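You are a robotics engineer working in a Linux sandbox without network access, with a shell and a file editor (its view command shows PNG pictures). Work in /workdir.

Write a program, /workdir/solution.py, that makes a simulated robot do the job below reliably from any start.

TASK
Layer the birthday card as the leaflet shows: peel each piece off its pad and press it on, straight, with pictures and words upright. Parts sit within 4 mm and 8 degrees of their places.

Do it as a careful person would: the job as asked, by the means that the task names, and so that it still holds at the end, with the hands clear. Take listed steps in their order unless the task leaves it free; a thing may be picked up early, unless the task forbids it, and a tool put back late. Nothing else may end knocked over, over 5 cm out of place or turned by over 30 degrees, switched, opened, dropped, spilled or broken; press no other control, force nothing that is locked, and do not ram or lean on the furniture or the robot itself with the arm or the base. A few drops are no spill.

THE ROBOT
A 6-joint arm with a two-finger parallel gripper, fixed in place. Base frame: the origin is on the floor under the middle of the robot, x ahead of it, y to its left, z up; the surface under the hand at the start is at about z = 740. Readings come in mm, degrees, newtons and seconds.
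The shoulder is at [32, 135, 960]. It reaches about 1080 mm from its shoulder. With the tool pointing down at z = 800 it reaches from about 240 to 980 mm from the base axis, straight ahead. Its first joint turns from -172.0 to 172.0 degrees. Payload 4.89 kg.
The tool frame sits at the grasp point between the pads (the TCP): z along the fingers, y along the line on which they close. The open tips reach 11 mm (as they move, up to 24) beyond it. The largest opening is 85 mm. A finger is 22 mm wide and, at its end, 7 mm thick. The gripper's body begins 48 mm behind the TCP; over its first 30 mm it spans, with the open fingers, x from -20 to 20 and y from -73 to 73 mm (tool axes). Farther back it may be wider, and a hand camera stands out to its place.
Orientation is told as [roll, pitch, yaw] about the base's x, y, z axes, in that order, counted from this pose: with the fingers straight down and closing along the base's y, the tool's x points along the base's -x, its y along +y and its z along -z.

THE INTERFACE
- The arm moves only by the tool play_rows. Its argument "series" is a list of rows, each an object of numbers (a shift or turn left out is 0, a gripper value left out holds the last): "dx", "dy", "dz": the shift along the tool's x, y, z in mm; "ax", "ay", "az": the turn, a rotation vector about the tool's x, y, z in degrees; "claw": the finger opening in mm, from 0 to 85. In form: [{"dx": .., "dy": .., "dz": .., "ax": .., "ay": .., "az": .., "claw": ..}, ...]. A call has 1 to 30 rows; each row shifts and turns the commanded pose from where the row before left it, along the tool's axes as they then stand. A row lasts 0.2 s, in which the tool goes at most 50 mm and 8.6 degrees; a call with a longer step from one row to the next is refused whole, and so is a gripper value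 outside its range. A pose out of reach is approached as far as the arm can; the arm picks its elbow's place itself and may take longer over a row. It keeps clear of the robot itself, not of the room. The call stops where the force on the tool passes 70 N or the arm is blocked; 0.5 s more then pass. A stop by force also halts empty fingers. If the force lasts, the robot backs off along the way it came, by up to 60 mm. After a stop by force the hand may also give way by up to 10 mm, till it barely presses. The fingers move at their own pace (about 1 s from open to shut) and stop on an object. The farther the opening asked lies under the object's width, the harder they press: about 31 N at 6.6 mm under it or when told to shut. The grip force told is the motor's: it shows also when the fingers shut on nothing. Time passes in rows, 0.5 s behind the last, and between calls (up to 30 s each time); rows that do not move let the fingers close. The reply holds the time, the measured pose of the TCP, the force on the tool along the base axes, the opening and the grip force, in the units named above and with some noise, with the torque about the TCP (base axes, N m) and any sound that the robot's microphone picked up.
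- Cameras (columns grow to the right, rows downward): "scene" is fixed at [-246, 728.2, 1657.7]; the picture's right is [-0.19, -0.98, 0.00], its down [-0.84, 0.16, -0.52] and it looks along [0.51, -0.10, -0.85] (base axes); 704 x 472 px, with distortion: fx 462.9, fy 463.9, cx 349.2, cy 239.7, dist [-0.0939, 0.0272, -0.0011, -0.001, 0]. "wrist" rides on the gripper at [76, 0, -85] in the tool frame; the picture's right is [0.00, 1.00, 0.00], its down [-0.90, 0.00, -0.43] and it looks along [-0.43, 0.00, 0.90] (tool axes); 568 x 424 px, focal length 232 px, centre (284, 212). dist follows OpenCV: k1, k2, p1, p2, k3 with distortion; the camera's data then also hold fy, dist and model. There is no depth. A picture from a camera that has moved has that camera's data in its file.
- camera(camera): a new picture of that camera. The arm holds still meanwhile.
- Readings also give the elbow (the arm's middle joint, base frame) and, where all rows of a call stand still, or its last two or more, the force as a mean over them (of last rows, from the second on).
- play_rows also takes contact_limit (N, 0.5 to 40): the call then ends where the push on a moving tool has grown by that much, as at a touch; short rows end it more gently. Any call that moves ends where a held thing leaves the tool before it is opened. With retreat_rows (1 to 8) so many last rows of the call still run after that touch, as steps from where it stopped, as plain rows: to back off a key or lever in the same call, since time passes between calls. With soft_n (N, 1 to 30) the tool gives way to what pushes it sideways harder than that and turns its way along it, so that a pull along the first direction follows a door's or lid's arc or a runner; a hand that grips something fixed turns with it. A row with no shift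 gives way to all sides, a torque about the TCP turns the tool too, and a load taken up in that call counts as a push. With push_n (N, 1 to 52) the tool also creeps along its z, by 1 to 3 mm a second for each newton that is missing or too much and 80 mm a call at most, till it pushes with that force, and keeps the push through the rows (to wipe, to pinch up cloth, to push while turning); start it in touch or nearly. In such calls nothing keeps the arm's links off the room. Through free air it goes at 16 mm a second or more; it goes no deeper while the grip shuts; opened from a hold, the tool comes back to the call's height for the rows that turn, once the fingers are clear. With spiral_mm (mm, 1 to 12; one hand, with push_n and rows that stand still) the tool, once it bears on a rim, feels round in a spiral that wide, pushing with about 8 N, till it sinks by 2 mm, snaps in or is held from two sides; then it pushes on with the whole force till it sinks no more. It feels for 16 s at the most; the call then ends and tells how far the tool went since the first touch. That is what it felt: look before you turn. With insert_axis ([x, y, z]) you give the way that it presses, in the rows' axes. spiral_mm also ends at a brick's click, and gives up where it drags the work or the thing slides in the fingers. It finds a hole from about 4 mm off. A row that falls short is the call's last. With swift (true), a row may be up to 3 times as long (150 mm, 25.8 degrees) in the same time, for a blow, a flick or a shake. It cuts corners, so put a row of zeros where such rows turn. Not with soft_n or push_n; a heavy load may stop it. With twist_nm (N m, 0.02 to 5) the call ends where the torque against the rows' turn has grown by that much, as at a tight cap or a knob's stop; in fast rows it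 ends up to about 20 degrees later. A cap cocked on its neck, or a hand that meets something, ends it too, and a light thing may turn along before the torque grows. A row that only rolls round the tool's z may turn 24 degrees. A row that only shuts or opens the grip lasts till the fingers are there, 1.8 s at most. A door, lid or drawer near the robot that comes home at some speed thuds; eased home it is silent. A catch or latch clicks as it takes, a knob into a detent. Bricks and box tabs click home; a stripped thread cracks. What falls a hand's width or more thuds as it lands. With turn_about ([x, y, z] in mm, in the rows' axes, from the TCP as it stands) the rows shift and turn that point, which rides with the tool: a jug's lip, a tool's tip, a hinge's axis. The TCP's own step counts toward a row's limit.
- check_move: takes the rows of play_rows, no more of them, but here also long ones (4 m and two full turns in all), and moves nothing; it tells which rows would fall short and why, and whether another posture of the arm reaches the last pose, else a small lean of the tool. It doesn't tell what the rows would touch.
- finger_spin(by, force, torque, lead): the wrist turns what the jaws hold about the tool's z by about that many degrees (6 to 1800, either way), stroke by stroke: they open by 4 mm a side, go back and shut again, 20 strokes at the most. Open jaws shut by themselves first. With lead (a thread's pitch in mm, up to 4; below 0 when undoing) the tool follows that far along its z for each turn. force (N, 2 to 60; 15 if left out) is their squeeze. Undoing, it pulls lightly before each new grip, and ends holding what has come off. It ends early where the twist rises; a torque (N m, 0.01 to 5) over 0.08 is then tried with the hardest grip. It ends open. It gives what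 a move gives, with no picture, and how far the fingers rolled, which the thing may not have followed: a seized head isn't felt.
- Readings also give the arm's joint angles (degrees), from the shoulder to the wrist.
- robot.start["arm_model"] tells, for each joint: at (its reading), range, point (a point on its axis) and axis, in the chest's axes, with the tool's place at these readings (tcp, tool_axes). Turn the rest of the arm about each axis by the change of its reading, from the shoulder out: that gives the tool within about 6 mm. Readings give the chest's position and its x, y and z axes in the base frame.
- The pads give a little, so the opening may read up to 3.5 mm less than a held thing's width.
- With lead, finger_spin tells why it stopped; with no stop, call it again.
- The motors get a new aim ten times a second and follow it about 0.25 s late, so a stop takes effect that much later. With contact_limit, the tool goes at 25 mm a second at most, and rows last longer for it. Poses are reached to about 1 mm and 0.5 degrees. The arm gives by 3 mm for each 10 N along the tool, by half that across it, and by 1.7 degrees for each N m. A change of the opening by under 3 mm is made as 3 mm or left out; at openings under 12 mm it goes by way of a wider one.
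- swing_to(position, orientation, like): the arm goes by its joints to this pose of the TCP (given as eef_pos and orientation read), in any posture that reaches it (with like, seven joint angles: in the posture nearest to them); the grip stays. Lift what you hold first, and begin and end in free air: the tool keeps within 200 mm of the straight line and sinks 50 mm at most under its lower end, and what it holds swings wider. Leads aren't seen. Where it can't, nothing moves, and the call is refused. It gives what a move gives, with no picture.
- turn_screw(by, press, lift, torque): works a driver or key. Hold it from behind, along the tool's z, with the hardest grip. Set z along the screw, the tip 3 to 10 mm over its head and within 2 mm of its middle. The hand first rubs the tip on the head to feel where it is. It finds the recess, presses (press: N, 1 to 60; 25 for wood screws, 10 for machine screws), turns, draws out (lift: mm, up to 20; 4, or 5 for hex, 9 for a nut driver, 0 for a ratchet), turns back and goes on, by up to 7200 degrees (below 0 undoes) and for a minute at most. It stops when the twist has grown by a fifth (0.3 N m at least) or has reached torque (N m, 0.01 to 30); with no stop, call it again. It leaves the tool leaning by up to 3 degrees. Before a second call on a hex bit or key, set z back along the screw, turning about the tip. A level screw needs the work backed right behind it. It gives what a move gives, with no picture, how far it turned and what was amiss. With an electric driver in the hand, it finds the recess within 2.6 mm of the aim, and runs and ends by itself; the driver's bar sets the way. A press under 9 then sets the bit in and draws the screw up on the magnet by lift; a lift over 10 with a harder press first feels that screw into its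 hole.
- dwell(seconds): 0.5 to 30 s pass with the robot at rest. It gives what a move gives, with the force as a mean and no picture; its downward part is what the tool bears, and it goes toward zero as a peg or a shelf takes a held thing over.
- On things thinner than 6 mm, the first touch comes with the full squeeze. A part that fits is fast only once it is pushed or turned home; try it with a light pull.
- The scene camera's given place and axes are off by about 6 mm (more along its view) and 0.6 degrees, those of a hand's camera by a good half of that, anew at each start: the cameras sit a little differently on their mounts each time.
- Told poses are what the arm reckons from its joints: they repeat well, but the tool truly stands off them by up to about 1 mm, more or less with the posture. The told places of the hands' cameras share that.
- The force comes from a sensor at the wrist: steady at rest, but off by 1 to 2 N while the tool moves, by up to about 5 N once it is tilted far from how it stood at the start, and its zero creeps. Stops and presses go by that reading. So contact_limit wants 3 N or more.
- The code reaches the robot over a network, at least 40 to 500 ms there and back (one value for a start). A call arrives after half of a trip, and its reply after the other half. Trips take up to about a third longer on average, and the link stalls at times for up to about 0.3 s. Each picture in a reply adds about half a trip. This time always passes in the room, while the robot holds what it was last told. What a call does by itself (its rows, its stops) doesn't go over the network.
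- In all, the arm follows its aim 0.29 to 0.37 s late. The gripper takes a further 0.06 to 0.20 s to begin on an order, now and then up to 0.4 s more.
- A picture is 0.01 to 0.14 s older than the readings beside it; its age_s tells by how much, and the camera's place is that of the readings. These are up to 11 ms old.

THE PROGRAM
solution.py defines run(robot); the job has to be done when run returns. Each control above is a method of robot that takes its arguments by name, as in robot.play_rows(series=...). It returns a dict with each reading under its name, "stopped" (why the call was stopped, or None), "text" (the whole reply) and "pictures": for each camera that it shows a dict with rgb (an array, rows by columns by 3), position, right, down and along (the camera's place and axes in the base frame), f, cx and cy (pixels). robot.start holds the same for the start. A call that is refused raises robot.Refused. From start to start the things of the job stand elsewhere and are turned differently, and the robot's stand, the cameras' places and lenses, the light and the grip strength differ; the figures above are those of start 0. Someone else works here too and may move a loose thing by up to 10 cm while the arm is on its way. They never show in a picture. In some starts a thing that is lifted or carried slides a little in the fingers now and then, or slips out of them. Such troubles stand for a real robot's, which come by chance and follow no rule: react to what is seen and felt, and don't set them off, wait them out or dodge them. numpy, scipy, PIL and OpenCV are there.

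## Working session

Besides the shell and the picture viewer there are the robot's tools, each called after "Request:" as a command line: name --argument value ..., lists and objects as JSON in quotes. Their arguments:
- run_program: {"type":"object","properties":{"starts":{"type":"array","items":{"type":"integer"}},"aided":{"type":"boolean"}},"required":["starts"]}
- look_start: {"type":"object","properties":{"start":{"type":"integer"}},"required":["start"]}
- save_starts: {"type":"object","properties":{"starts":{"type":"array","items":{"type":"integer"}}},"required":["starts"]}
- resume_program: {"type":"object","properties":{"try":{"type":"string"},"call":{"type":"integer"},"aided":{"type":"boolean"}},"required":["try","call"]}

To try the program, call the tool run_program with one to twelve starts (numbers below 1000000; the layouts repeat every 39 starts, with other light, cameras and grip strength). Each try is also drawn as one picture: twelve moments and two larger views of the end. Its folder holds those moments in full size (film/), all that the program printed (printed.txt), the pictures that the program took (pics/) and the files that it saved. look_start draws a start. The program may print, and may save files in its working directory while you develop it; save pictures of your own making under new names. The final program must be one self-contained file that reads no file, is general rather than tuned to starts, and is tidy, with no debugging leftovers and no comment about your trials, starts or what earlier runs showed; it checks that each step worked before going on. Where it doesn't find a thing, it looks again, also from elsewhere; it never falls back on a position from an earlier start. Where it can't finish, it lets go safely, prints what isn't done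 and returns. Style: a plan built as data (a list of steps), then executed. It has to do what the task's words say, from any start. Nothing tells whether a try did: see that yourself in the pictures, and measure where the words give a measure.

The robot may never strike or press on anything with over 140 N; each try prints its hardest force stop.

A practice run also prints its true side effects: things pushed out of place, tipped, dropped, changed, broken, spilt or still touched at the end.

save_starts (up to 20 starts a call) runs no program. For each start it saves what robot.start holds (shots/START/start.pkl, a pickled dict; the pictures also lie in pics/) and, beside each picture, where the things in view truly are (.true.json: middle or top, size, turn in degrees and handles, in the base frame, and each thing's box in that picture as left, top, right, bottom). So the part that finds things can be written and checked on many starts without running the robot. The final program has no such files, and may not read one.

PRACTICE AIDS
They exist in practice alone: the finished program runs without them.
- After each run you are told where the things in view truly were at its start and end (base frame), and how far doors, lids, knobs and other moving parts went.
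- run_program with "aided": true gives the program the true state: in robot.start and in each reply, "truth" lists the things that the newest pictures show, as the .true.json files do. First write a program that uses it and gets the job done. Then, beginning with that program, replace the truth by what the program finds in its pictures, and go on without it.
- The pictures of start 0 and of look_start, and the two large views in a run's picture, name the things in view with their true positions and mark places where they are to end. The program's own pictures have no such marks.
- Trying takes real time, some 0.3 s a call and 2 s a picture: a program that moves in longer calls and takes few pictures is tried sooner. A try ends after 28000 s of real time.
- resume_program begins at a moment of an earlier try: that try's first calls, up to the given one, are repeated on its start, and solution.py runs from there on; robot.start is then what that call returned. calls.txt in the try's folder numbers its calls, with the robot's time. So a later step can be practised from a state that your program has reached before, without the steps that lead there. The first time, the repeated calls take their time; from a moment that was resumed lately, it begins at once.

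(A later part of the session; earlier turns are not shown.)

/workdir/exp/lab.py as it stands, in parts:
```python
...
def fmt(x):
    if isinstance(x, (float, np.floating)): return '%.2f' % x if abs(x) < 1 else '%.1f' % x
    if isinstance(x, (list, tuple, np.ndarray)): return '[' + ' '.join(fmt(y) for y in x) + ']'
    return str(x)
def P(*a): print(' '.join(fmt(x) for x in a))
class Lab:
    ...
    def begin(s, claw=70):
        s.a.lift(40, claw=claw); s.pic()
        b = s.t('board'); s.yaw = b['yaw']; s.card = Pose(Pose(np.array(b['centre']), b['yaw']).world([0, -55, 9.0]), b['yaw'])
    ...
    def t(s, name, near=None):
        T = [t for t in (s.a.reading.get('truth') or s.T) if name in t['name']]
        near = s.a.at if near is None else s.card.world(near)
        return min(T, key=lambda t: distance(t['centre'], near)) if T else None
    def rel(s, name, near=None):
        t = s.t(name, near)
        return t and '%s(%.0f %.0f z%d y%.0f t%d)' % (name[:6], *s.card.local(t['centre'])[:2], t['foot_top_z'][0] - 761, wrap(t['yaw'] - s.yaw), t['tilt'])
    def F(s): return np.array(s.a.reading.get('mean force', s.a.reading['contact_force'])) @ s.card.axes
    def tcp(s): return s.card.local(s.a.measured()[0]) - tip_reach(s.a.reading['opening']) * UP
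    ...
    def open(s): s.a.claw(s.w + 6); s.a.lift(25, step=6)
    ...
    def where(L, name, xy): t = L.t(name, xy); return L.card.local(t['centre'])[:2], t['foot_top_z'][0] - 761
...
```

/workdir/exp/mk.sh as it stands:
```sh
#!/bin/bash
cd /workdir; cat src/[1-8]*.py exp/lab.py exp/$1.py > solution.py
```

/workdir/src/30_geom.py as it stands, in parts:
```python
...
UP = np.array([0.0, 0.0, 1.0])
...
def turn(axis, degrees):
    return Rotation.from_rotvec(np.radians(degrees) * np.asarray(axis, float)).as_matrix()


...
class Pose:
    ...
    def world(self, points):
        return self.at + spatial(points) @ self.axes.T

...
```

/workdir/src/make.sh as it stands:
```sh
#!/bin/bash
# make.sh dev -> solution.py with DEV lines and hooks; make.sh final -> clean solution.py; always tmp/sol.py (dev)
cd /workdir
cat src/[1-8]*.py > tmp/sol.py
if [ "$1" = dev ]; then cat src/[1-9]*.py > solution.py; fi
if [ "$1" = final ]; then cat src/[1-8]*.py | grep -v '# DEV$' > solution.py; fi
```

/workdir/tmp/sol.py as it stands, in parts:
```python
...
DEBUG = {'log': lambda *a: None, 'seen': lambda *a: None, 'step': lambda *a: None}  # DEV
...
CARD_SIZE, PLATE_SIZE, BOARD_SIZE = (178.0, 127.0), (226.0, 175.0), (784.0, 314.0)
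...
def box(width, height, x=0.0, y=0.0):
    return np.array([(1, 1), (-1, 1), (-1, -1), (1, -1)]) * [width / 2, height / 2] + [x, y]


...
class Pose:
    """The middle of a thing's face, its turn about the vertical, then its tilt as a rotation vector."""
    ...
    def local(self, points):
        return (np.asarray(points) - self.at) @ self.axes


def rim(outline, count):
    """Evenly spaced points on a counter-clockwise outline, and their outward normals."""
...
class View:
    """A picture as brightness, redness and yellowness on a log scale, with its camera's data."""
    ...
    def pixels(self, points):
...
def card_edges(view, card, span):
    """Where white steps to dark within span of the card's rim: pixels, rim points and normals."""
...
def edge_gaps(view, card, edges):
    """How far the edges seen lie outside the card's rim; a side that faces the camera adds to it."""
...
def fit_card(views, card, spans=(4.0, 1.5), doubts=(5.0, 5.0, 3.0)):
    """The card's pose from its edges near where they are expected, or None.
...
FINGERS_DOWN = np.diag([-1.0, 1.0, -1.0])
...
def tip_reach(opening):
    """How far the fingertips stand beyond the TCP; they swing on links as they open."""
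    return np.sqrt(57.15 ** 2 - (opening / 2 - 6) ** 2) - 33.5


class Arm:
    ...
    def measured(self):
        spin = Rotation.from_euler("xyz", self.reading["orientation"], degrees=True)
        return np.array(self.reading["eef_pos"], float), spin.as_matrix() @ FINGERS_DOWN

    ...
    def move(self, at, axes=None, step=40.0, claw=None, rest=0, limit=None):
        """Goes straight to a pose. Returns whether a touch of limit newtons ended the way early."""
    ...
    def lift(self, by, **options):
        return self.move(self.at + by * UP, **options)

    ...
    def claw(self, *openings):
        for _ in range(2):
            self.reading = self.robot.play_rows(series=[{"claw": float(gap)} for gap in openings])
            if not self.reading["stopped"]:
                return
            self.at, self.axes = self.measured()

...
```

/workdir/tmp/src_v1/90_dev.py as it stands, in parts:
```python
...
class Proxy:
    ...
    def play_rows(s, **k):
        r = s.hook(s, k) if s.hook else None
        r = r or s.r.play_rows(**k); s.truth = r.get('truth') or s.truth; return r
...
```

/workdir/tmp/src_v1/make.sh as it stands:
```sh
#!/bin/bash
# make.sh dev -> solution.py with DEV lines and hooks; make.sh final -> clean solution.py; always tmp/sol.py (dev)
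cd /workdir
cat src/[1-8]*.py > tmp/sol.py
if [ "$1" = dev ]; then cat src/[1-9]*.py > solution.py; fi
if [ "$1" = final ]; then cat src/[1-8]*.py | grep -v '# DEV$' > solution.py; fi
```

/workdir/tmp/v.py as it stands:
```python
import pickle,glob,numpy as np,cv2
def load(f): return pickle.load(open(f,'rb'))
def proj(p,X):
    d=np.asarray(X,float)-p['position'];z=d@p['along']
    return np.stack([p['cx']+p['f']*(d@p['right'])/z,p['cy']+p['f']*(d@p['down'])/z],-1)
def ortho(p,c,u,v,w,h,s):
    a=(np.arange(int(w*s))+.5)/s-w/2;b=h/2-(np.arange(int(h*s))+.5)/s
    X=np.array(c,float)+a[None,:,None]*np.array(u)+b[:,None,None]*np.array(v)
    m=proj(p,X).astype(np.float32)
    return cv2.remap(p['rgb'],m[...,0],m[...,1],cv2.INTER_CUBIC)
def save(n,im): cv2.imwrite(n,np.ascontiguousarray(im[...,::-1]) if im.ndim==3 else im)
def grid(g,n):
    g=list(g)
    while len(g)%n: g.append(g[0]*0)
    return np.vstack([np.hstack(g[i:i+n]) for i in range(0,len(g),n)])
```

Request:
resume_program --try "042_start3" --call 439 --aided true

```text
start 3: the program ran to its end; ended at 1837 s after 378 calls; force stops 0; side effects: none; picture: runs/043_start3/film.png
truly, at the start (base frame, mm): floral mat middle [110.0, 753.0, 766.0], turned -45.0 degrees; dandelion tile middle [180.0, 824.0, 766.0], turned -45.0 degrees; floral mat middle [52.0, 811.0, 766.0], turned -45.0 degrees; dandelion tile middle [122.0, 882.0, 766.0], turned -45.0 degrees; floral mat middle [-6.0, 869.0, 766.0], turned -45.0 degrees; dandelion tile middle [64.0, 940.0, 766.0], turned -45.0 degrees; mug topper middle [484.0, 520.0, 766.0], turned -45.0 degrees; purple butterfly topper middle [428.0, 576.0, 766.0], turned -45.0 degrees; yellow butterfly topper middle [541.0, 463.0, 766.0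], turned -45.0 degrees; champagne foil strip middle [293.0, 795.0, 766.0], turned -45.0 degrees; sentiment strip middle [400.0, 689.0, 766.0], turned -45.0 degrees; paper rose middle [357.0, 506.0, 769.0], turned -45.0 degrees; paper rose middle [400.0, 463.0, 769.0], turned -45.0 degrees; resin bow middle [456.0, 407.0, 768.0], turned -45.0 degrees
truly, at the end (base frame, mm): floral mat middle [292.0, 611.0, 763.0], turned -45.0 degrees; dandelion tile middle [293.0, 610.0, 767.0], turned -45.0 degrees; floral mat middle [254.0, 650.0, 763.0], turned -45.0 degrees; dandelion tile middle [253.0, 650.0, 767.0], turned -45.0 degrees; floral mat middle [213.0, 689.0, 763.0], turned -45.0 degrees; dandelion tile middle [214.0, 689.0, 767.0], turned -45.0 degrees; mug topper middle [252.0, 650.0, 771.0], turned -46.0 degrees; purple butterfly topper middle [209.0, 684.0, 771.0], turned -45.0 degrees; yellow butterfly topper middle [288.0, 606.0, 771.0], turned -45.0 degrees; champagne foil strip middle [215.0, 613.0, 763.0], turned -45.0 degrees; sentiment strip middle [215.0, 612.0, 767.0], turned -45.0 degrees; paper rose middle [164.0, 663.0, 765.0], turned -44.0 degrees; paper rose middle [267.0, 562.0, 765.0], turned -35.0 degrees; resin bow middle [281.0, 678.0, 765.0], turned -45.0 degrees; penciled card blank middle [244.0, 641.0, 760.0], turned -45.0 degrees; card making board middle [283.0, 680.0, 752.0], turned -45.0 degrees
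   [0.14 -0.14 9.8 0.26 -1.3 9.0 2.0] rose(71 -38 z0 y0 t18) blank(0 -0 z-2 y0 t0) [71.3 -41.7 13.7] freed after 1 rose(71 -39 z0 y0 t0)
base 9.8 [9.6 0.19 -1.6 8.8 3.0] .........X..............................
   [-0.07 1.3 10.1 0.24 -2.2 9.1 0.00] rose(71 -40 z4 y0 t1) blank(1 -1 z-2 y0 t0) [71.3 -39.5 14.7] freed after 1 rose(73 -40 z0 y1 t0)
   [-0.57 0.28 10.0 0.44 -2.6 9.4 0.00] rose(73 -40 z5 y1 t0) blank(1 -1 z-2 y0 t0) [72.2 -40.0 14.5] freed after 1 rose(71 -40 z0 y1 t0)
   [0.28 -0.42 9.9 0.08 -2.2 9.2 0.00] rose(71 -40 z4 y1 t3) blank(-1 1 z-2 y0 t0) [71.9 -40.7 14.8] freed after 1 rose(73 -40 z0 y1 t0)
   [-0.42 -0.28 9.8 -0.16 -2.3 9.3 0.00] rose(73 -42 z0 y1 t18) blank(1 1 z-2 y0 t0) [72.5 -40.8 13.8] freed after 1 rose(72 -40 z0 y1 t0)
   [-0.42 -0.28 9.9 0.47 -2.6 9.4 0.00] rose(72 -40 z4 y1 t1) blank(-1 1 z-2 y0 t1) [71.6 -39.8 14.1] freed after 1 rose(71 -40 z0 y1 t0)
shut 10.1 [9.9 0.44 -2.2 9.0 0.00] .X.X...XXX....................
lean 9.2 [9.6 0.54 -2.0 9.7 2.5] ..............................
   [-0.07 0.21 7.5 -1.2 0.18 6.4 12.4] rose(71 -40 z3 y3 t5) blank(0 -0 z-2 y0 t0) [71.1 -40.0 12.4] freed after 1 rose(72 -40 z0 y10 t0)
   [0.35 0.64 7.3 0.11 -2.1 8.7 12.4] rose(72 -40 z4 y10 t1) blank(1 1 z-2 y0 t1) [72.7 -39.6 11.9] freed after 1 rose(71 -40 z0 y10 t0)
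flank 7.8 [7.5 -0.01 -1.1 7.9 12.4] ...X..................X.......
one 13.0 [12.5 0.73 -0.25 8.2 30.4] ..............................
```

```bash
cd /workdir && cat > exp/e11.py <<'E'
D = dict(claw=0, off=(0, 0), lean=0, lean2=0, depth=4.5, rest=8, slide=0, st=1.0, up=1.9)
VARIANTS = dict(shut={}, slide=dict(slide=3), lean=dict(lean=8), light=dict(depth=2.2), quick=dict(rest=1), one=dict(claw=30, off=(0, -18.5)))
ROUNDS, N = 5, 10
def run(robot):
    L = Lab(robot); a = L.a; L.begin(claw=None); rng = np.random.default_rng(4)
    home = np.array([72, -41]); out = {k: '' for k in VARIANTS}; F = {k: [] for k in VARIANTS}
    def state(): return L.rel('rose'), L.rel('blank'), L.tcp()
    def up(): return L.where('rose', home)[1] > 1 or L.t('rose', home)['tilt'] > 4
    def series(name, claw, off, lean, lean2, depth, rest, slide, st, **k):
        R = turn(UP, L.yaw) @ turn([0, 1, 0], lean) @ turn([1, 0, 0], lean2) @ FINGERS_DOWN
        W = lambda p, z: L.card.world([*(p + off), z]) - R[:, 2] * tip_reach(claw)
        p = L.where('rose', home)[0]
        a.lift(12, step=4); a.move(W(p, 24), R, claw=claw + 12, rest=2); a.claw(claw); top = 9.7 + .3 * (claw == 0); a.move(W(p, top + 4), step=3, rest=2); L.idle = L.F()
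        for i in range(N):
            d = rng.uniform(-1, 1, 2); p = L.where('rose', home)[0]; s = np.sign(home[0] - p[0] + .01)
            if np.linalg.norm(p - home) > 12 or L.t('blank')['tilt'] > 2: P('astray', name, *state()); return False
            rows = []
            for z, sp, rs in ((top + 3, 8, 1), (top - depth, st, rest)):
                rows += a.rows(W(p + d, z), R, sp, 8) + [{'dz': 0}] * rs; a.at, a.axes = W(p + d, z), R
            a.reading = robot.play_rows(series=rows); rec = [*(L.tcp()[:2] - p - off), L.tcp()[2], *(L.F() - L.idle), a.reading['opening']]; F[name].append(rec)
            if slide:
                a.move(W(p + d, top - 2), step=1, rest=1); d = d + [slide * s, 0]; a.move(W(p + d, top - 2), step=1)
            a.move(W(p + d, top + 4), R, step=k['up'], rest=1)
            open('rec.txt', 'a').write(name + ' ' + ' '.join('%.2f' % x for x in rec + [up()]) + (' ' + fmt(state()) if up() else '') + '\n')
            out[name] += 'X' if up() else '.'
            for j in range(6):
                if not up(): break
                out[name] += 'r' * (j > 0)
                a.move(W(p + d, top - 2), step=1, rest=1); d = d + [3 * (-1) ** j * s, 0]; a.move(W(p + d, top - 2), step=1); a.move(W(p + d, top + 4), step=1.5, rest=2)
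        out[name] += ' '
        return not up()
    for r in range(ROUNDS):
        if not all(series(name, **{**D, **v}) for name, v in VARIANTS.items()): break
    for name in VARIANTS: P(name, np.mean(F[name], 0)[2:], out[name])
E
exp/mk.sh e11
```

```text
(no output)
```

Request:
resume_program --try "042_start3" --call 439 --aided true

```text
start 3: the program ran to its end; ended at 3069 s after 918 calls; force stops 0; side effects: none; picture: runs/044_start3/film.png
truly, at the start (base frame, mm): floral mat middle [110.0, 753.0, 766.0], turned -45.0 degrees; dandelion tile middle [180.0, 824.0, 766.0], turned -45.0 degrees; floral mat middle [52.0, 811.0, 766.0], turned -45.0 degrees; dandelion tile middle [122.0, 882.0, 766.0], turned -45.0 degrees; floral mat middle [-6.0, 869.0, 766.0], turned -45.0 degrees; dandelion tile middle [64.0, 940.0, 766.0], turned -45.0 degrees; mug topper middle [484.0, 520.0, 766.0], turned -45.0 degrees; purple butterfly topper middle [428.0, 576.0, 766.0], turned -45.0 degrees; yellow butterfly topper middle [541.0, 463.0, 766.0], turned -45.0 degrees; champagne foil strip middle [293.0, 795.0, 766.0], turned -45.0 degrees; sentiment strip middle [400.0, 689.0, 766.0], turned -45.0 degrees; paper rose middle [357.0, 506.0, 769.0], turned -45.0 degrees; paper rose middle [400.0, 463.0, 769.0], turned -45.0 degrees; resin bow middle [456.0, 407.0, 768.0], turned -45.0 degrees
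truly, at the end (base frame, mm): floral mat middle [294.0, 612.0, 763.0], turned -44.0 degrees; dandelion tile middle [294.0, 610.0, 767.0], turned -44.0 degrees; floral mat middle [255.0, 651.0, 763.0], turned -44.0 degrees; dandelion tile middle [254.0, 650.0, 767.0], turned -44.0 degrees; floral mat middle [214.0, 689.0, 763.0], turned -44.0 degrees; dandelion tile middle [214.0, 689.0, 767.0], turned -45.0 degrees; mug topper middle [253.0, 650.0, 771.0], turned -45.0 degrees; purple butterfly topper middle [210.0, 683.0, 771.0], turned -45.0 degrees; yellow butterfly topper middle [290.0, 607.0, 771.0], turned -45.0 degrees; champagne foil strip middle [217.0, 613.0, 763.0], turned -44.0 degrees; sentiment strip middle [216.0, 612.0, 767.0], turned -44.0 degrees; paper rose middle [164.0, 663.0, 765.0], turned -44.0 degrees; paper rose middle [272.0, 566.0, 765.0], turned -45.0 degrees; resin bow middle [281.0, 679.0, 765.0], turned -45.0 degrees; penciled card blank middle [245.0, 642.0, 760.0], turned -44.0 degrees; card making board middle [284.0, 680.0, 752.0], turned -45.0 degrees
shut [9.9 0.63 -2.4 9.1 0.00] X.....X... .......... ......Xr... ..XrrrrrXrrrrrX..... .......... 
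slide [9.9 0.71 -2.6 9.3 0.00] .......... .......... .X........ .......... .......... 
lean [9.9 0.27 -2.4 9.7 0.00] .......... ...X....X. .......X.. .......... .......... 
light [9.9 0.23 -1.2 4.6 0.00] ........X. ........X. ...Xr...... .........X X......... 
quick [9.9 0.53 -2.6 9.0 0.00] .......... .X........ .....XX... .....X.X.. .......... 
one [9.5 0.22 -0.16 8.2 30.3] .......... .......... .......... .......... ..........
```

```bash
cd /workdir
grep -E ' 1.00 ' runs/044_start3/rec.txt | cut -c1-150 | head -24
python3 - <<'E'
s=open('/workdir/exp/e11.py').read()
import re
s=re.sub(r"VARIANTS = .*\n","VARIANTS = dict(one_in=dict(claw=30, off=(0, -15)), one_out=dict(claw=30, off=(0, -22)), one=dict(claw=30, off=(0, -18.5)), edge=dict(lean2=-20, off=(0, -7), depth=2.2))\n",s,1)
s=s.replace('ROUNDS, N = 5, 10','ROUNDS, N = 8, 10')
open('/workdir/exp/e11.py','w').write(s)
E
exp/mk.sh e11
```

```text
shut 0.71 0.57 9.97 0.73 -2.69 9.68 0.00 1.00 [rose(70 -40 z4 y0 t2) blank(0 -0 z-2 y0 t2) [70.8 -39.8 14.2]]
shut -0.71 0.71 9.77 0.78 -2.60 9.40 0.00 1.00 [rose(71 -40 z4 y0 t3) blank(1 1 z-2 y0 t0) [70.6 -39.8 14.6]]
light -0.78 0.07 9.97 0.23 -1.18 4.21 0.00 1.00 [rose(73 -39 z3 y1 t1) blank(-1 1 z-2 y0 t1) [71.3 -38.2 13.1]]
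lean 2.69 -0.42 10.07 0.16 -2.29 9.73 0.00 1.00 [rose(72 -38 z4 y0 t2) blank(-1 1 z-2 y0 t2) [74.9 -38.7 14.8]]
lean 2.12 0.28 9.97 0.28 -2.18 9.79 0.00 1.00 [rose(72 -38 z4 y0 t2) blank(0 1 z-2 y0 t2) [74.2 -37.8 14.9]]
light 0.92 0.78 9.97 0.26 -1.24 4.49 0.00 1.00 [rose(72 -38 z4 y0 t2) blank(-1 1 z-2 y0 t2) [72.8 -37.5 14.3]]
quick 0.64 0.07 10.07 0.55 -2.56 8.86 0.00 1.00 [rose(71 -37 z0 y0 t19) blank(-1 1 z-2 y0 t0) [70.7 -37.9 14.2]]
shut 0.07 0.49 9.57 0.69 -2.73 9.10 0.00 1.00 [rose(71 -38 z4 y0 t1) blank(1 1 z-2 y0 t1) [71.3 -37.4 14.0]]
slide -0.49 0.64 9.97 0.36 -2.50 9.48 0.00 1.00 [rose(71 -38 z4 y0 t1) blank(-1 1 z-2 y0 t0) [69.7 -37.3 14.7]]
lean 4.45 -0.35 9.87 0.06 -2.10 9.17 0.00 1.00 [rose(70 -38 z4 y0 t2) blank(-1 1 z-2 y0 t2) [74.6 -37.8 14.4]]
light -0.07 -0.92 10.07 0.33 -1.63 4.30 0.00 1.00 [rose(71 -38 z4 y0 t1) blank(1 1 z-2 y0 t1) [70.6 -38.0 14.0]]
quick -0.64 0.49 9.87 0.62 -2.44 7.13 0.00 1.00 [rose(71 -37 z4 y0 t2) blank(0 1 z-2 y0 t2) [70.0 -36.5 14.5]]
quick 0.78 -0.64 9.97 0.76 -2.58 9.53 0.00 1.00 [rose(71 -38 z4 y0 t0) blank(1 1 z-2 y0 t0) [71.3 -38.1 14.5]]
shut -0.14 0.71 9.87 0.64 -2.06 9.78 0.00 1.00 [rose(71 -37 z4 y0 t2) blank(1 1 z-2 y0 t2) [70.5 -36.3 14.2]]
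shut -0.92 -0.07 11.37 0.87 -4.02 13.54 0.00 1.00 [rose(71 -36 z2 y0 t1) blank(1 1 z-2 y1 t1) [70.5 -36.4 14.2]]
shut -0.28 0.00 11.47 0.53 -3.85 14.03 0.00 1.00 [rose(73 -36 z4 y0 t1) blank(1 1 z-2 y1 t1) [72.8 -36.2 14.1]]
slide 0.35 0.35 9.77 1.00 -2.52 9.54 0.00 0.00
light -0.35 -1.20 9.87 -0.22 -1.22 4.84 0.00 1.00 [rose(72 -36 z4 y0 t1) blank(0 1 z-2 y1 t1) [71.3 -36.0 14.0]]
quick 0.57 0.00 10.17 0.44 -2.49 8.69 0.00 1.00 [rose(74 -36 z4 y0 t1) blank(0 1 z-2 y1 t1) [74.0 -35.9 14.2]]
quick 0.42 1.27 9.87 0.51 -2.28 8.59 0.00 1.00 [rose(72 -36 z4 y0 t2) blank(0 1 z-2 y1 t2) [72.5 -34.4 14.4]]
light -0.49 -0.07 9.77 0.13 -1.07 4.85 0.00 1.00 [rose(72 -34 z3 y0 t3) blank(0 1 z-2 y1 t0) [70.9 -35.0 13.4]]<stdin>:3: DeprecationWarning: 'count' is passed as positional argument
```

Request:
resume_program --try "042_start3" --call 439 --aided true

```text
start 3: the program ran to its end; ended at 2969 s after 791 calls; force stops 0; side effects: none; picture: runs/045_start3/film.png
truly, at the start (base frame, mm): floral mat middle [110.0, 753.0, 766.0], turned -45.0 degrees; dandelion tile middle [180.0, 824.0, 766.0], turned -45.0 degrees; floral mat middle [52.0, 811.0, 766.0], turned -45.0 degrees; dandelion tile middle [122.0, 882.0, 766.0], turned -45.0 degrees; floral mat middle [-6.0, 869.0, 766.0], turned -45.0 degrees; dandelion tile middle [64.0, 940.0, 766.0], turned -45.0 degrees; mug topper middle [484.0, 520.0, 766.0], turned -45.0 degrees; purple butterfly topper middle [428.0, 576.0, 766.0], turned -45.0 degrees; yellow butterfly topper middle [541.0, 463.0, 766.0], turned -45.0 degrees; champagne foil strip middle [293.0, 795.0, 766.0], turned -45.0 degrees; sentiment strip middle [400.0, 689.0, 766.0], turned -45.0 degrees; paper rose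 middle [357.0, 506.0, 769.0], turned -45.0 degrees; paper rose middle [400.0, 463.0, 769.0], turned -45.0 degrees; resin bow middle [456.0, 407.0, 768.0], turned -45.0 degrees
truly, at the end (base frame, mm): floral mat middle [292.0, 611.0, 763.0], turned -45.0 degrees; dandelion tile middle [293.0, 610.0, 767.0], turned -45.0 degrees; floral mat middle [254.0, 650.0, 763.0], turned -45.0 degrees; dandelion tile middle [253.0, 650.0, 767.0], turned -45.0 degrees; floral mat middle [213.0, 689.0, 763.0], turned -45.0 degrees; dandelion tile middle [213.0, 689.0, 767.0], turned -45.0 degrees; mug topper middle [252.0, 650.0, 771.0], turned -46.0 degrees; purple butterfly topper middle [209.0, 683.0, 771.0], turned -45.0 degrees; yellow butterfly topper middle [288.0, 606.0, 771.0], turned -45.0 degrees; champagne foil strip middle [216.0, 613.0, 763.0], turned -45.0 degrees; sentiment strip middle [215.0, 612.0, 767.0], turned -45.0 degrees; paper rose middle [163.0, 663.0, 765.0], turned -44.0 degrees; paper rose middle [267.0, 562.0, 765.0], turned -44.0 degrees; resin bow middle [280.0, 678.0, 765.0], turned -45.0 degrees; penciled card blank middle [244.0, 641.0, 760.0], turned -45.0 degrees; card making board middle [283.0, 680.0, 752.0], turned -45.0 degrees
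one_in [9.4 0.52 0.03 7.7 30.5] ...X.X...X .......... .......... .......... .....X.... .......... .......... .......... 
one_out [9.5 0.28 -0.10 8.3 30.5] X........X .......... .......... .......... .......... .......... .......... .......... 
one [9.5 0.52 -0.12 7.8 30.6] .......... .......... .......... .......... .......... .......... .....X.... .......... 
edge [9.8 0.33 -2.0 7.8 0.00] .......... .......... .......... .......... .......... .......... .......... ..........
```

```bash
cd /workdir && cat > exp/e12.py <<'E'
D = dict(claw=0, off=(0, 0), lean=0, lean2=0, depth=4.5, rest=8, slide=0, st=1.0, up=1.9)
VARIANTS = dict(base=dict(claw=5), one=dict(claw=30, off=(0, -18.5)), edge=dict(lean2=-20, off=(0, -7), depth=2.2))
ROUNDS, N = 30, 3
def run(robot):
    L = Lab(robot); a = L.a; L.begin(claw=None); rng = np.random.default_rng(4)
    home = np.array([72, -41]); out = {k: '' for k in VARIANTS}; F = {k: [] for k in VARIANTS}
    def state(): return L.rel('rose'), L.rel('blank'), L.tcp()
    def up(): return L.where('rose', home)[1] > 2.5 or L.t('rose', home)['tilt'] > 4
    def go(*ways):
        rows = []
        for at, R, sp, rs, claw in ways:
            rows += [{**r, 'claw': claw} for r in a.rows(at, R, sp, 8) + [{'dz': 0}] * rs]; a.at, a.axes = at, R
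        a.reading = robot.play_rows(series=rows)
        if a.reading['stopped']: a.at, a.axes = a.measured()
    def fresh():
        R = turn(UP, L.yaw) @ FINGERS_DOWN; p = L.where('rose', home)[0]; W = lambda p, z: L.card.world([*p, z + tip_reach(19.5)])
        a.move(W(p, 22), R, claw=30, rest=3); go((W(p, 1.5), R, 4, 1, 30)); a.claw(22.5, 16.5)
        go((W(p + [0, -3], 1.5), R, 1.5, 0, 16.5), (W(p + [0, 3], 1.5), R, 2, 0, 16.5), (W(home, 3), R, 2, 1, 16.5), (W(home, -.5), R, 1, 1, 16.5)); a.claw(24.5); a.lift(22, step=6)
    def series(name, claw, off, lean, lean2, depth, rest, slide, st, **k):
        fresh()
        R = turn(UP, L.yaw) @ turn([0, 1, 0], lean) @ turn([1, 0, 0], lean2) @ FINGERS_DOWN
        W = lambda p, z: L.card.world([*(p + off), z]) - R[:, 2] * tip_reach(claw)
        p = L.where('rose', home)[0]
        a.move(W(p, 22), R, claw=claw, rest=5); top = 9.7 + .3 * (claw == 0); L.idle = L.F()
        for i in range(N):
            d = rng.uniform(-1, 1, 2); p = L.where('rose', home)[0]; s = np.sign(home[0] - p[0] + .01)
            if np.linalg.norm(p - home) > 12 or L.t('blank')['tilt'] > 2 or up(): P('astray', name, *state()); return False
            go((W(p + d, top + 3), R, 5, 1, claw), (W(p + d, top - depth), R, st, rest, claw))
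            rec = [*(L.tcp()[:2] - p - off), L.tcp()[2], *(L.F() - L.idle), a.reading['opening']]; F[name].append(rec)
            if slide:
                a.move(W(p + d, top - 2), step=1, rest=1); d = d + [slide * s, 0]; a.move(W(p + d, top - 2), step=1)
            a.move(W(p + d, top + 4 + (4.5 - depth) * (lean2 != 0)), R, step=k['up'], rest=1)
            open('rec.txt', 'a').write(name + ' ' + ' '.join('%.2f' % x for x in rec + [up()]) + (' ' + fmt(state()) if up() else '') + '\n')
            out[name] += 'X' if up() else '.'
            for j in range(6):
                if not up(): break
                out[name] += 'r' * (j > 0)
                a.move(W(p + d, top - depth + 2.5), step=1, rest=1); d = d + [3 * (-1) ** j * s, 0]; a.move(W(p + d, top - depth + 2.5), step=1); a.move(W(p + d, top + 8.5 - depth), step=1.5, rest=2)
        out[name] += ' '
        return not up()
    for r in range(ROUNDS):
        if not all(series(name, **{**D, **v}) for name, v in VARIANTS.items()): break
    for name in VARIANTS: P(name, np.mean(F[name], 0)[2:], out[name])
E
exp/mk.sh e12
```

```text
(no output)
```

Request:
resume_program --try "042_start3" --call 439 --aided true

```text
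start 3: the program ran to its end; ended at 3797 s after 1178 calls; force stops 0; side effects: none; picture: runs/046_start3/film.png
truly, at the start (base frame, mm): floral mat middle [110.0, 753.0, 766.0], turned -45.0 degrees; dandelion tile middle [180.0, 824.0, 766.0], turned -45.0 degrees; floral mat middle [52.0, 811.0, 766.0], turned -45.0 degrees; dandelion tile middle [122.0, 882.0, 766.0], turned -45.0 degrees; floral mat middle [-6.0, 869.0, 766.0], turned -45.0 degrees; dandelion tile middle [64.0, 940.0, 766.0], turned -45.0 degrees; mug topper middle [484.0, 520.0, 766.0], turned -45.0 degrees; purple butterfly topper middle [428.0, 576.0, 766.0], turned -45.0 degrees; yellow butterfly topper middle [541.0, 463.0, 766.0], turned -45.0 degrees; champagne foil strip middle [293.0, 795.0, 766.0], turned -45.0 degrees; sentiment strip middle [400.0, 689.0, 766.0], turned -45.0 degrees; paper rose middle [357.0, 506.0, 769.0], turned -45.0 degrees; paper rose middle [400.0, 463.0, 769.0], turned -45.0 degrees; resin bow middle [456.0, 407.0, 768.0], turned -45.0 degrees
truly, at the end (base frame, mm): floral mat middle [292.0, 610.0, 763.0], turned -46.0 degrees; dandelion tile middle [293.0, 609.0, 767.0], turned -46.0 degrees; floral mat middle [254.0, 650.0, 763.0], turned -46.0 degrees; dandelion tile middle [254.0, 649.0, 767.0], turned -46.0 degrees; floral mat middle [215.0, 690.0, 763.0], turned -46.0 degrees; dandelion tile middle [215.0, 690.0, 767.0], turned -46.0 degrees; mug topper middle [253.0, 650.0, 771.0], turned -47.0 degrees; purple butterfly topper middle [210.0, 684.0, 771.0], turned -46.0 degrees; yellow butterfly topper middle [288.0, 605.0, 771.0], turned -46.0 degrees; champagne foil strip middle [215.0, 613.0, 763.0], turned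 -46.0 degrees; sentiment strip middle [215.0, 612.0, 767.0], turned -46.0 degrees; paper rose middle [164.0, 665.0, 765.0], turned -45.0 degrees; paper rose middle [265.0, 562.0, 765.0], turned -46.0 degrees; resin bow middle [282.0, 677.0, 765.0], turned -46.0 degrees; penciled card blank middle [245.0, 641.0, 760.0], turned -46.0 degrees; card making board middle [284.0, 680.0, 752.0], turned -45.0 degrees
base [9.6 0.36 -1.7 9.8 3.6] ... ... ... ... ... ... ... ... ... ... ... ... ... ... ... ... ... ... ... ... X.. ... ... ... ... ... ... ... ... ... 
one [9.5 0.37 -0.39 8.4 30.7] ... ... ... ... ... ... ... ... ... ... ... ... ... ... ... ... ... ... ... ... ... ... ... ... ... ... ... ... ... ... 
edge [9.8 0.39 -1.8 8.8 0.00] ... ... ... ... ... ... ... ... ... ... ... ... ... ... ... ... ... ... ... ... ... ... ... ... ... ... ... ... ... .X.
```

```bash
cd /workdir
python3 - <<'E'
s=open('/workdir/exp/e12.py').read()
import re
s=re.sub(r"VARIANTS = .*\n","VARIANTS = dict(base=dict(claw=5), one=dict(claw=30, off=(0, -18.5)))\n",s,count=1)
s=s.replace('ROUNDS, N = 30, 3','ROUNDS, N = 5, 8').replace('        fresh()\n','        a.lift(10, step=4)\n')
s=s.replace("            if slide:\n","""            go((W(p + d, top - 1), R, 1, 0, claw), (W(p + d + [1.5 * s, 0], top + 1.5), R, .14, 0, claw))
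            if slide:\n""")
open('/workdir/exp/e13.py','w').write(s)
E
exp/mk.sh e13
```

```text
(no output)
```

Request:
resume_program --try "042_start3" --call 439 --aided true

```text
start 3: the program ran to its end; ended at 1684 s after 268 calls; force stops 0; side effects: none; picture: runs/047_start3/film.png
truly, at the start (base frame, mm): floral mat middle [110.0, 753.0, 766.0], turned -45.0 degrees; dandelion tile middle [180.0, 824.0, 766.0], turned -45.0 degrees; floral mat middle [52.0, 811.0, 766.0], turned -45.0 degrees; dandelion tile middle [122.0, 882.0, 766.0], turned -45.0 degrees; floral mat middle [-6.0, 869.0, 766.0], turned -45.0 degrees; dandelion tile middle [64.0, 940.0, 766.0], turned -45.0 degrees; mug topper middle [484.0, 520.0, 766.0], turned -45.0 degrees; purple butterfly topper middle [428.0, 576.0, 766.0], turned -45.0 degrees; yellow butterfly topper middle [541.0, 463.0, 766.0], turned -45.0 degrees; champagne foil strip middle [293.0, 795.0, 766.0], turned -45.0 degrees; sentiment strip middle [400.0, 689.0, 766.0], turned -45.0 degrees; paper rose middle [357.0, 506.0, 769.0], turned -45.0 degrees; paper rose middle [400.0, 463.0, 769.0], turned -45.0 degrees; resin bow middle [456.0, 407.0, 768.0], turned -45.0 degrees
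truly, at the end (base frame, mm): floral mat middle [292.0, 610.0, 763.0], turned -45.0 degrees; dandelion tile middle [293.0, 609.0, 767.0], turned -45.0 degrees; floral mat middle [254.0, 650.0, 763.0], turned -45.0 degrees; dandelion tile middle [253.0, 649.0, 767.0], turned -45.0 degrees; floral mat middle [213.0, 689.0, 763.0], turned -45.0 degrees; dandelion tile middle [213.0, 689.0, 767.0], turned -45.0 degrees; mug topper middle [252.0, 650.0, 771.0], turned -46.0 degrees; purple butterfly topper middle [209.0, 683.0, 771.0], turned -45.0 degrees; yellow butterfly topper middle [288.0, 606.0, 771.0], turned -45.0 degrees; champagne foil strip middle [215.0, 612.0, 763.0], turned -45.0 degrees; sentiment strip middle [215.0, 611.0, 767.0], turned -45.0 degrees; paper rose middle [163.0, 663.0, 765.0], turned -44.0 degrees; paper rose middle [267.0, 561.0, 765.0], turned -45.0 degrees; resin bow middle [280.0, 678.0, 765.0], turned -45.0 degrees; penciled card blank middle [244.0, 641.0, 760.0], turned -45.0 degrees; card making board middle [283.0, 679.0, 752.0], turned -45.0 degrees
base [9.5 0.47 -1.8 9.3 4.5] ........ ........ ........ ........ ........ 
one [9.5 0.25 -0.39 8.3 30.4] ......X. ........ ........ ........ ....X...
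```

```bash
cd /workdir
for d in runs/042_*; do echo "== $d"; awk '/^-- /{tag=$2} /^grip /{printf "%s ", $3} /^card .*None/{n=n " " tag $2 "," $3} END{print "\n  nocard:" n}' $d/log.txt; done
for d in runs/042_start4 runs/042_start5; do awk '/^-- /{tag=$2} /^card /{if (tag ~ /carry|release|press/) printf "%s%s/%s ", tag, $2, $3} END{print ""}' $d/log.txt; done
```

```text
== runs/042_start2
18.0 17.5 18.2 18.4 17.6 18.2 17.7 16.6 18.2 17.4 17.8 17.6 17.7 17.4 18.5 
  nocard: carry_11[93,71 carry_11[93,65 press_11[87,60 locate_11[90,63 carry_11[70,55 carry_11[92,66 release_11[93,64 locate_11[92,71 press_11[92,65 press_11[92,66 press_11[92,64 press_11[92,60
== runs/042_start3
20.8 20.9 17.9 20.6 16.4 17.2 17.2 17.5 20.6 20.8 20.9 20.9 20.8 19.8 0.40 0.30 20.3 
  nocard: press_13[53,37 locate_13[47,29 press_13[53,35 press_13[53,39 press_13[9,8 locate_13[76,58 locate_13[34,23 press_13[58,45 confirm_13[77,57 press_10[57,40 press_10[55,40
== runs/042_start31
17.1 16.6 16.8 18.2 17.5 17.6 17.4 16.8 17.6 17.8 16.6 17.2 17.4 17.7 17.1 
  nocard:
== runs/042_start4
17.3 17.0 17.0 17.3 17.1 16.9 17.1 16.8 17.0 17.4 17.0 17.3 17.3 16.8 17.0 16.7 17.3 
  nocard:
== runs/042_start5
17.3 17.2 17.4 17.3 17.9 18.0 17.4 16.8 17.4 16.6 17.4 17.2 17.5 17.5 
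  nocard:
== runs/042_start6
5.0 6.1 4.3 5.2 6.1 5.6 6.5 19.0 4.1 4.9 20.8 5.9 5.6 4.7 4.5 4.5 5.2 
  nocard:
carry_0[80/80 carry_0[62/62 release_0[60/60 press_0[63/63 carry_1[81/81 release_1[81/81 press_1[63/63 carry_2[51/51 release_2[51/51 press_2[69/69 carry_3[62/62 release_3[62/62 press_3[63/63 carry_4[81/81 release_4[81/81 press_4[64/64 carry_5[53/53 release_5[52/52 press_5[67/67 carry_6[53/53 release_6[53/53 press_6[64/64 carry_7[82/82 release_7[82/82 press_7[95/95 carry_8[63/63 release_8[63/63 press_8[64/64 carry_9[83/83 release_9[83/83 press_9[63/63 carry_10[82/82 release_10[83/83 press_10[63/63 carry_11[54/54 release_11[54/54 press_11[94/94 carry_12[45/45 release_12[44/44 press_12[51/51 carry_13[63/63 release_13[63/63 press_13[95/95 
carry_0[62/62 release_0[61/61 press_0[64/64 carry_1[81/81 release_1[81/81 press_1[63/63 carry_2[53/53 release_2[51/51 press_2[68/68 carry_3[62/62 release_3[62/62 press_3[64/64 carry_4[83/83 release_4[81/81 press_4[94/94 carry_5[51/51 release_5[51/51 press_5[67/67 carry_6[53/53 release_6[53/53 press_6[63/63 press_6[63/63 carry_7[82/82 release_7[82/82 press_7[95/95 carry_8[63/63 release_8[63/63 press_8[64/64 carry_9[83/83 release_9[81/81 press_9[63/63 carry_10[83/83 release_10[83/83 press_10[64/64 carry_11[53/53 release_11[54/54 press_11[95/95 carry_12[44/44 release_12[43/43 press_12[51/51 carry_13[64/63 release_13[63/62 press_13[95/94 
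```

```bash
cd /workdir && cat > tmp/s1.py <<'E'
import sys; sys.path.insert(0,'tmp')
from v import *
g=[]
for f in sys.argv[2:]:
    d=load(sorted(glob.glob(f))[0]); g.append(cv2.resize(d['pic']['rgb'],(480,358),interpolation=cv2.INTER_AREA))
save('tmp/a.png',grid(g,int(sys.argv[1])))
E
python3 tmp/s1.py 3 'runs/042_start2/*carry_11*' 'runs/042_start2/*carry_1.pkl' 'runs/042_start2/*carry_3.pkl' 'runs/042_start2/*carry_10*' 'runs/042_start2/*carry_12*' 'runs/042_start2/*carry_13*'
```

```text
Traceback (most recent call last):
  File "/workdir/tmp/s1.py", line 5, in <module>
    d=load(sorted(glob.glob(f))[0]); g.append(cv2.resize(d['pic']['rgb'],(480,358),interpolation=cv2.INTER_AREA))
           ~~~~~~~~~~~~~~~~~~~~^^^
IndexError: list index out of range
```

View /workdir/tmp/a.png

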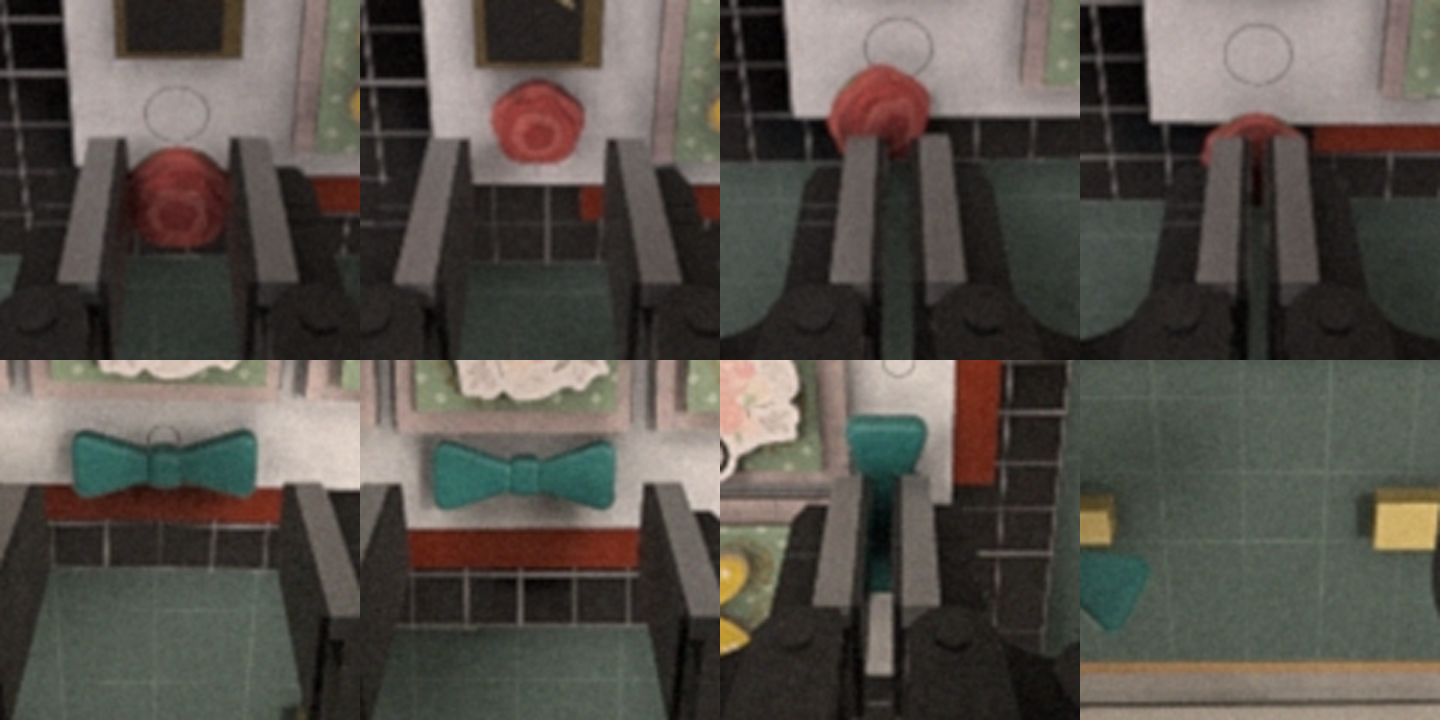

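```bash
cd /workdir && src/make.sh dev && cat > tmp/s2.py <<'E'
import sys; sys.path.insert(0,'tmp')
from v import *
import sol
from sol import *
g=[]
for f in sys.argv[2:]:
    d=load(sorted(glob.glob(f))[0]); im=d['pic']['rgb'].copy(); V=View(d['pic'],True); V.mount=d['mount']; c=Pose(*d['card'])
    for p in V.pixels(c.world(rim(box(*CARD_SIZE),160)[0])): cv2.circle(im,tuple(np.clip(p,-999,999).round().astype(int)),0,(0,255,0),1)
    for p in card_edges(V,c,4.0)[0]: cv2.circle(im,tuple(p.round().astype(int)),1,(255,0,0),-1)
    r=fit_card([V],c); t=[t for t in d['truth'] if 'blank' in t['name']][0]; print(f,DEBUG['card'],r and c.local(r.at),c.local(t['centre']),t['yaw']-c.yaw,t['tilt'])
    g.append(im[:330])
save('tmp/a.png',grid(g,int(sys.argv[1])))
E
python3 tmp/s2.py 2 'runs/042_start2/*carry_11*' 'runs/042_start2/*carry_10*' 'runs/042_start3/077*' 'runs/042_start3/109*'
```

```text
runs/042_start2/*carry_11* (93, np.int64(71), np.float64(0.21327571254120084)) None [ 0.26456961  1.0470125  -1.66309185] 0.030853741076299457 0
runs/042_start2/*carry_10* (80, np.int64(80), np.float64(0.08854734638528056)) [-0.30930147 -0.48138874  0.        ] [ 0.39270504  1.02617621 -1.66309185] -0.0014005018939684533 0
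runs/042_start3/077* (60, np.int64(57), np.float64(0.24003485788587556)) [-0.00113347 -0.32780295  0.        ] [ 6.50111743 -0.80368215 -1.16311894] -0.7825621614277907 1
runs/042_start3/109* (57, np.int64(40), np.float64(0.1319521176586374)) None [-0.44941911 -0.41840755 -1.16311894] 0.2793410913791661 1
```

View /workdir/tmp/a.png

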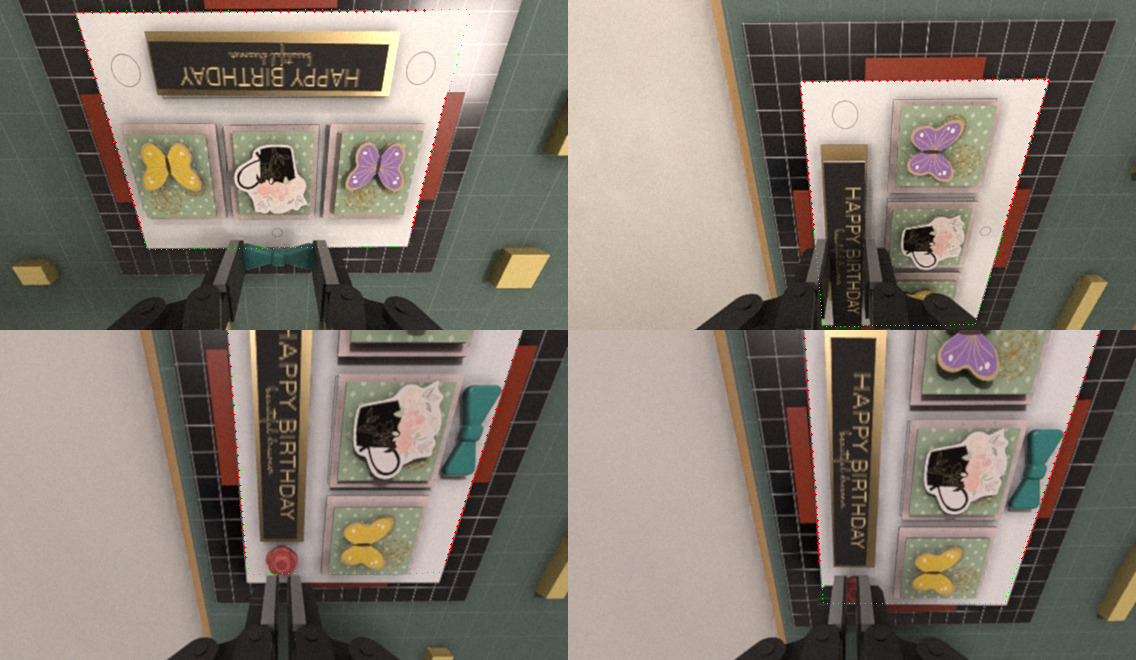

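```bash
cd /workdir && cat > tmp/s3.py <<'E'
import sys; sys.path.insert(0,'tmp')
from v import *
from sol import *
np.set_printoptions(precision=2,suppress=True,linewidth=160)
for run in sorted(glob.glob('runs/042_*')):
    print(run, [l.strip() for l in open(run+'/log.txt') if l.startswith('level')])
    d0=load(glob.glob(run+'/009*')[0]); c0=Pose(*d0['card'])
    for f in sorted(glob.glob(run+'/*calibrate*'))+sorted(glob.glob(run+'/*carry_11*'))[:1]:
        d=load(f); V=View(d['pic'],True); V.mount=d0['mount']; c=Pose(*d['card']) if 'carry' in f else c0
        e=card_edges(V,c,3.0); g=edge_gaps(V,c,e); out=[]
        for n in ((1,0),(-1,0),(0,1),(0,-1)):
            m=e[2]@n>.9; out.append('%2d %5.2f±%.2f'%(m.sum(),np.median(g[m]) if m.any() else 0,np.std(g[m]) if m.any() else 0))
        t=[t for t in d['truth'] if 'blank' in t['name']][0]
        print('  ',f.split('/')[-1][:12],' | '.join(out),c.local(t['centre']), d['pic']['f'])
E
python3 tmp/s3.py
```

```text
runs/042_start2 ['level [243.3 639.8 748.8] 761.7 [4.0 -6.2 10.0 0.25 -0.07 0.13]']
   002_calibrat 33 -0.02±0.13 | 24 -1.49±0.12 | 47 -0.02±0.13 | 40  0.00±0.17 [ 0.24  0.65 -1.66] 232.5
   003_calibrat 33  0.01±0.13 | 33 -0.26±0.18 | 47 -0.03±0.21 | 35  0.01±0.04 [ 0.24  0.65 -1.66] 232.5
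   004_calibrat 33 -1.98±0.19 | 33  0.26±0.14 | 47 -1.01±0.20 | 46  0.01±0.08 [ 0.24  0.65 -1.66] 232.5
   005_calibrat 33 -0.52±0.22 | 33 -0.01±0.17 | 47 -0.00±0.16 | 47 -0.01±0.16 [ 0.24  0.65 -1.66] 232.5
   067_carry_11 29 -0.76±0.15 | 21 -0.75±0.16 |  0  0.00±0.00 | 42 -0.50±0.04 [ 0.26  1.05 -1.66] 232.5
runs/042_start3 ['level [244.1 640.4 764.3] 762.2 [0.40 -2.3 2.1 0.29 0.15 0.01]']
   002_calibrat 33 -0.00±0.11 |  0  0.00±0.00 | 46  0.25±0.12 | 39  0.24±0.16 [ 0.19 -0.37 -2.16] 232.5
   003_calibrat 33  0.25±0.09 | 33 -0.24±0.06 | 47 -0.01±0.10 | 35  0.01±0.18 [ 0.19 -0.37 -2.16] 232.5
   004_calibrat 33 -0.49±0.09 | 33  0.25±0.16 | 47  0.01±0.12 | 47  0.02±0.11 [ 0.19 -0.37 -2.16] 232.5
   005_calibrat  0  0.00±0.00 | 33  0.00±0.16 | 47  0.23±0.15 | 47  0.25±0.13 [ 0.19 -0.37 -2.16] 232.5
   065_carry_11 29 -0.50±0.05 | 21 -0.00±0.11 |  0  0.00±0.00 |  0  0.00±0.00 [-0.26  0.19 -2.16] 232.5
runs/042_start31 ['level [576.0 330.4 762.4] 761.4 [1.2 -2.0 5.2 0.49 -0.58 -0.28]']
   002_calibrat 33 -0.00±0.12 | 24 -0.00±0.17 | 47  0.02±0.12 | 42 -0.02±0.16 [ 0.36 -1.   -1.36] 232.5
   003_calibrat 33 -0.01±0.08 | 33 -0.00±0.13 | 47 -0.00±0.16 | 35 -0.00±0.04 [ 0.36 -1.   -1.36] 232.5
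   004_calibrat 33 -0.00±0.06 | 33 -0.00±0.10 | 47  0.01±0.11 | 47 -0.00±0.06 [ 0.36 -1.   -1.36] 232.5
   005_calibrat  0  0.00±0.00 | 33 -0.00±0.12 | 46  0.02±0.15 | 46 -0.02±0.12 [ 0.36 -1.   -1.36] 232.5
   067_carry_11 30 -0.26±0.12 | 21  0.24±0.07 |  0  0.00±0.00 |  0  0.00±0.00 [ 0.48 -0.7  -1.36] 232.5
runs/042_start4 ['level [314.4 639.7 760.6] 761.6 [-1.9 2.5 0.67 0.05 -0.24 0.08]']
   002_calibrat 33  0.00±0.07 | 24 -0.01±0.11 | 47  0.22±0.12 | 43  0.02±0.13 [ 0.17  0.64 -1.56] 232.5
   003_calibrat 33  0.24±0.12 | 33 -0.02±0.10 | 47 -0.05±0.15 | 35  0.00±0.06 [ 0.17  0.64 -1.56] 232.5
   004_calibrat 33 -0.22±0.12 | 33 -0.00±0.12 | 47 -0.00±0.15 | 47 -0.01±0.06 [ 0.17  0.64 -1.56] 232.5
   005_calibrat 33 -0.00±0.10 | 33 -0.22±0.17 | 47  0.26±0.13 | 47  0.00±0.12 [ 0.17  0.64 -1.56] 232.5
   073_carry_11 31  0.00±0.08 | 23  0.00±0.09 |  0  0.00±0.00 |  0  0.00±0.00 [-0.35  0.23 -1.56] 232.5
runs/042_start5 ['level [243.7 638.7 764.9] 762.4 [2.4 3.6 -2.6 0.15 0.16 -0.05]']
   002_calibrat 33 -0.01±0.11 | 24 -0.26±0.18 | 47  0.25±0.12 | 40 -0.01±0.18 [-0.75  1.12 -2.36] 232.5
   003_calibrat 33  0.23±0.12 | 33  0.01±0.12 | 47 -0.01±0.14 | 34  0.00±0.06 [-0.75  1.12 -2.36] 232.5
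   004_calibrat 33 -0.27±0.12 | 33  0.24±0.12 | 47 -0.01±0.14 | 47  0.01±0.08 [-0.75  1.12 -2.36] 232.5
   005_calibrat 33  0.25±0.14 | 33 -0.03±0.10 | 47  0.01±0.14 | 47  0.24±0.14 [-0.75  1.12 -2.36] 232.5
   066_carry_11 31 -0.25±0.12 | 23 -0.01±0.12 |  0  0.00±0.00 |  0  0.00±0.00 [-0.52  0.65 -2.36] 232.5
runs/042_start6 ['level [314.3 639.8 760.1] 761.4 [4.1 1.1 -6.1 0.50 0.69 -0.25]']
   002_calibrat 33 -0.01±0.12 |  0  0.00±0.00 | 46  0.25±0.10 | 40  0.23±0.20 [ 0.37  0.58 -1.36] 232.5
   003_calibrat 33  0.23±0.11 | 33 -0.27±0.13 | 47 -0.03±0.09 | 35  0.01±0.18 [ 0.37  0.58 -1.36] 232.5
   004_calibrat 33 -0.49±0.18 | 33  0.26±0.13 | 47 -0.00±0.17 | 47  0.01±0.15 [ 0.37  0.58 -1.36] 232.5
   005_calibrat 33  0.05±0.12 | 33 -0.00±0.15 | 47  0.28±0.16 | 47  0.47±0.10 [ 0.37  0.58 -1.36] 232.5
   068_carry_11 31 -0.50±0.18 | 22  0.26±0.05 |  0  0.00±0.00 | 43 -0.49±0.09 [-0.13  0.01 -1.36] 232.5
```

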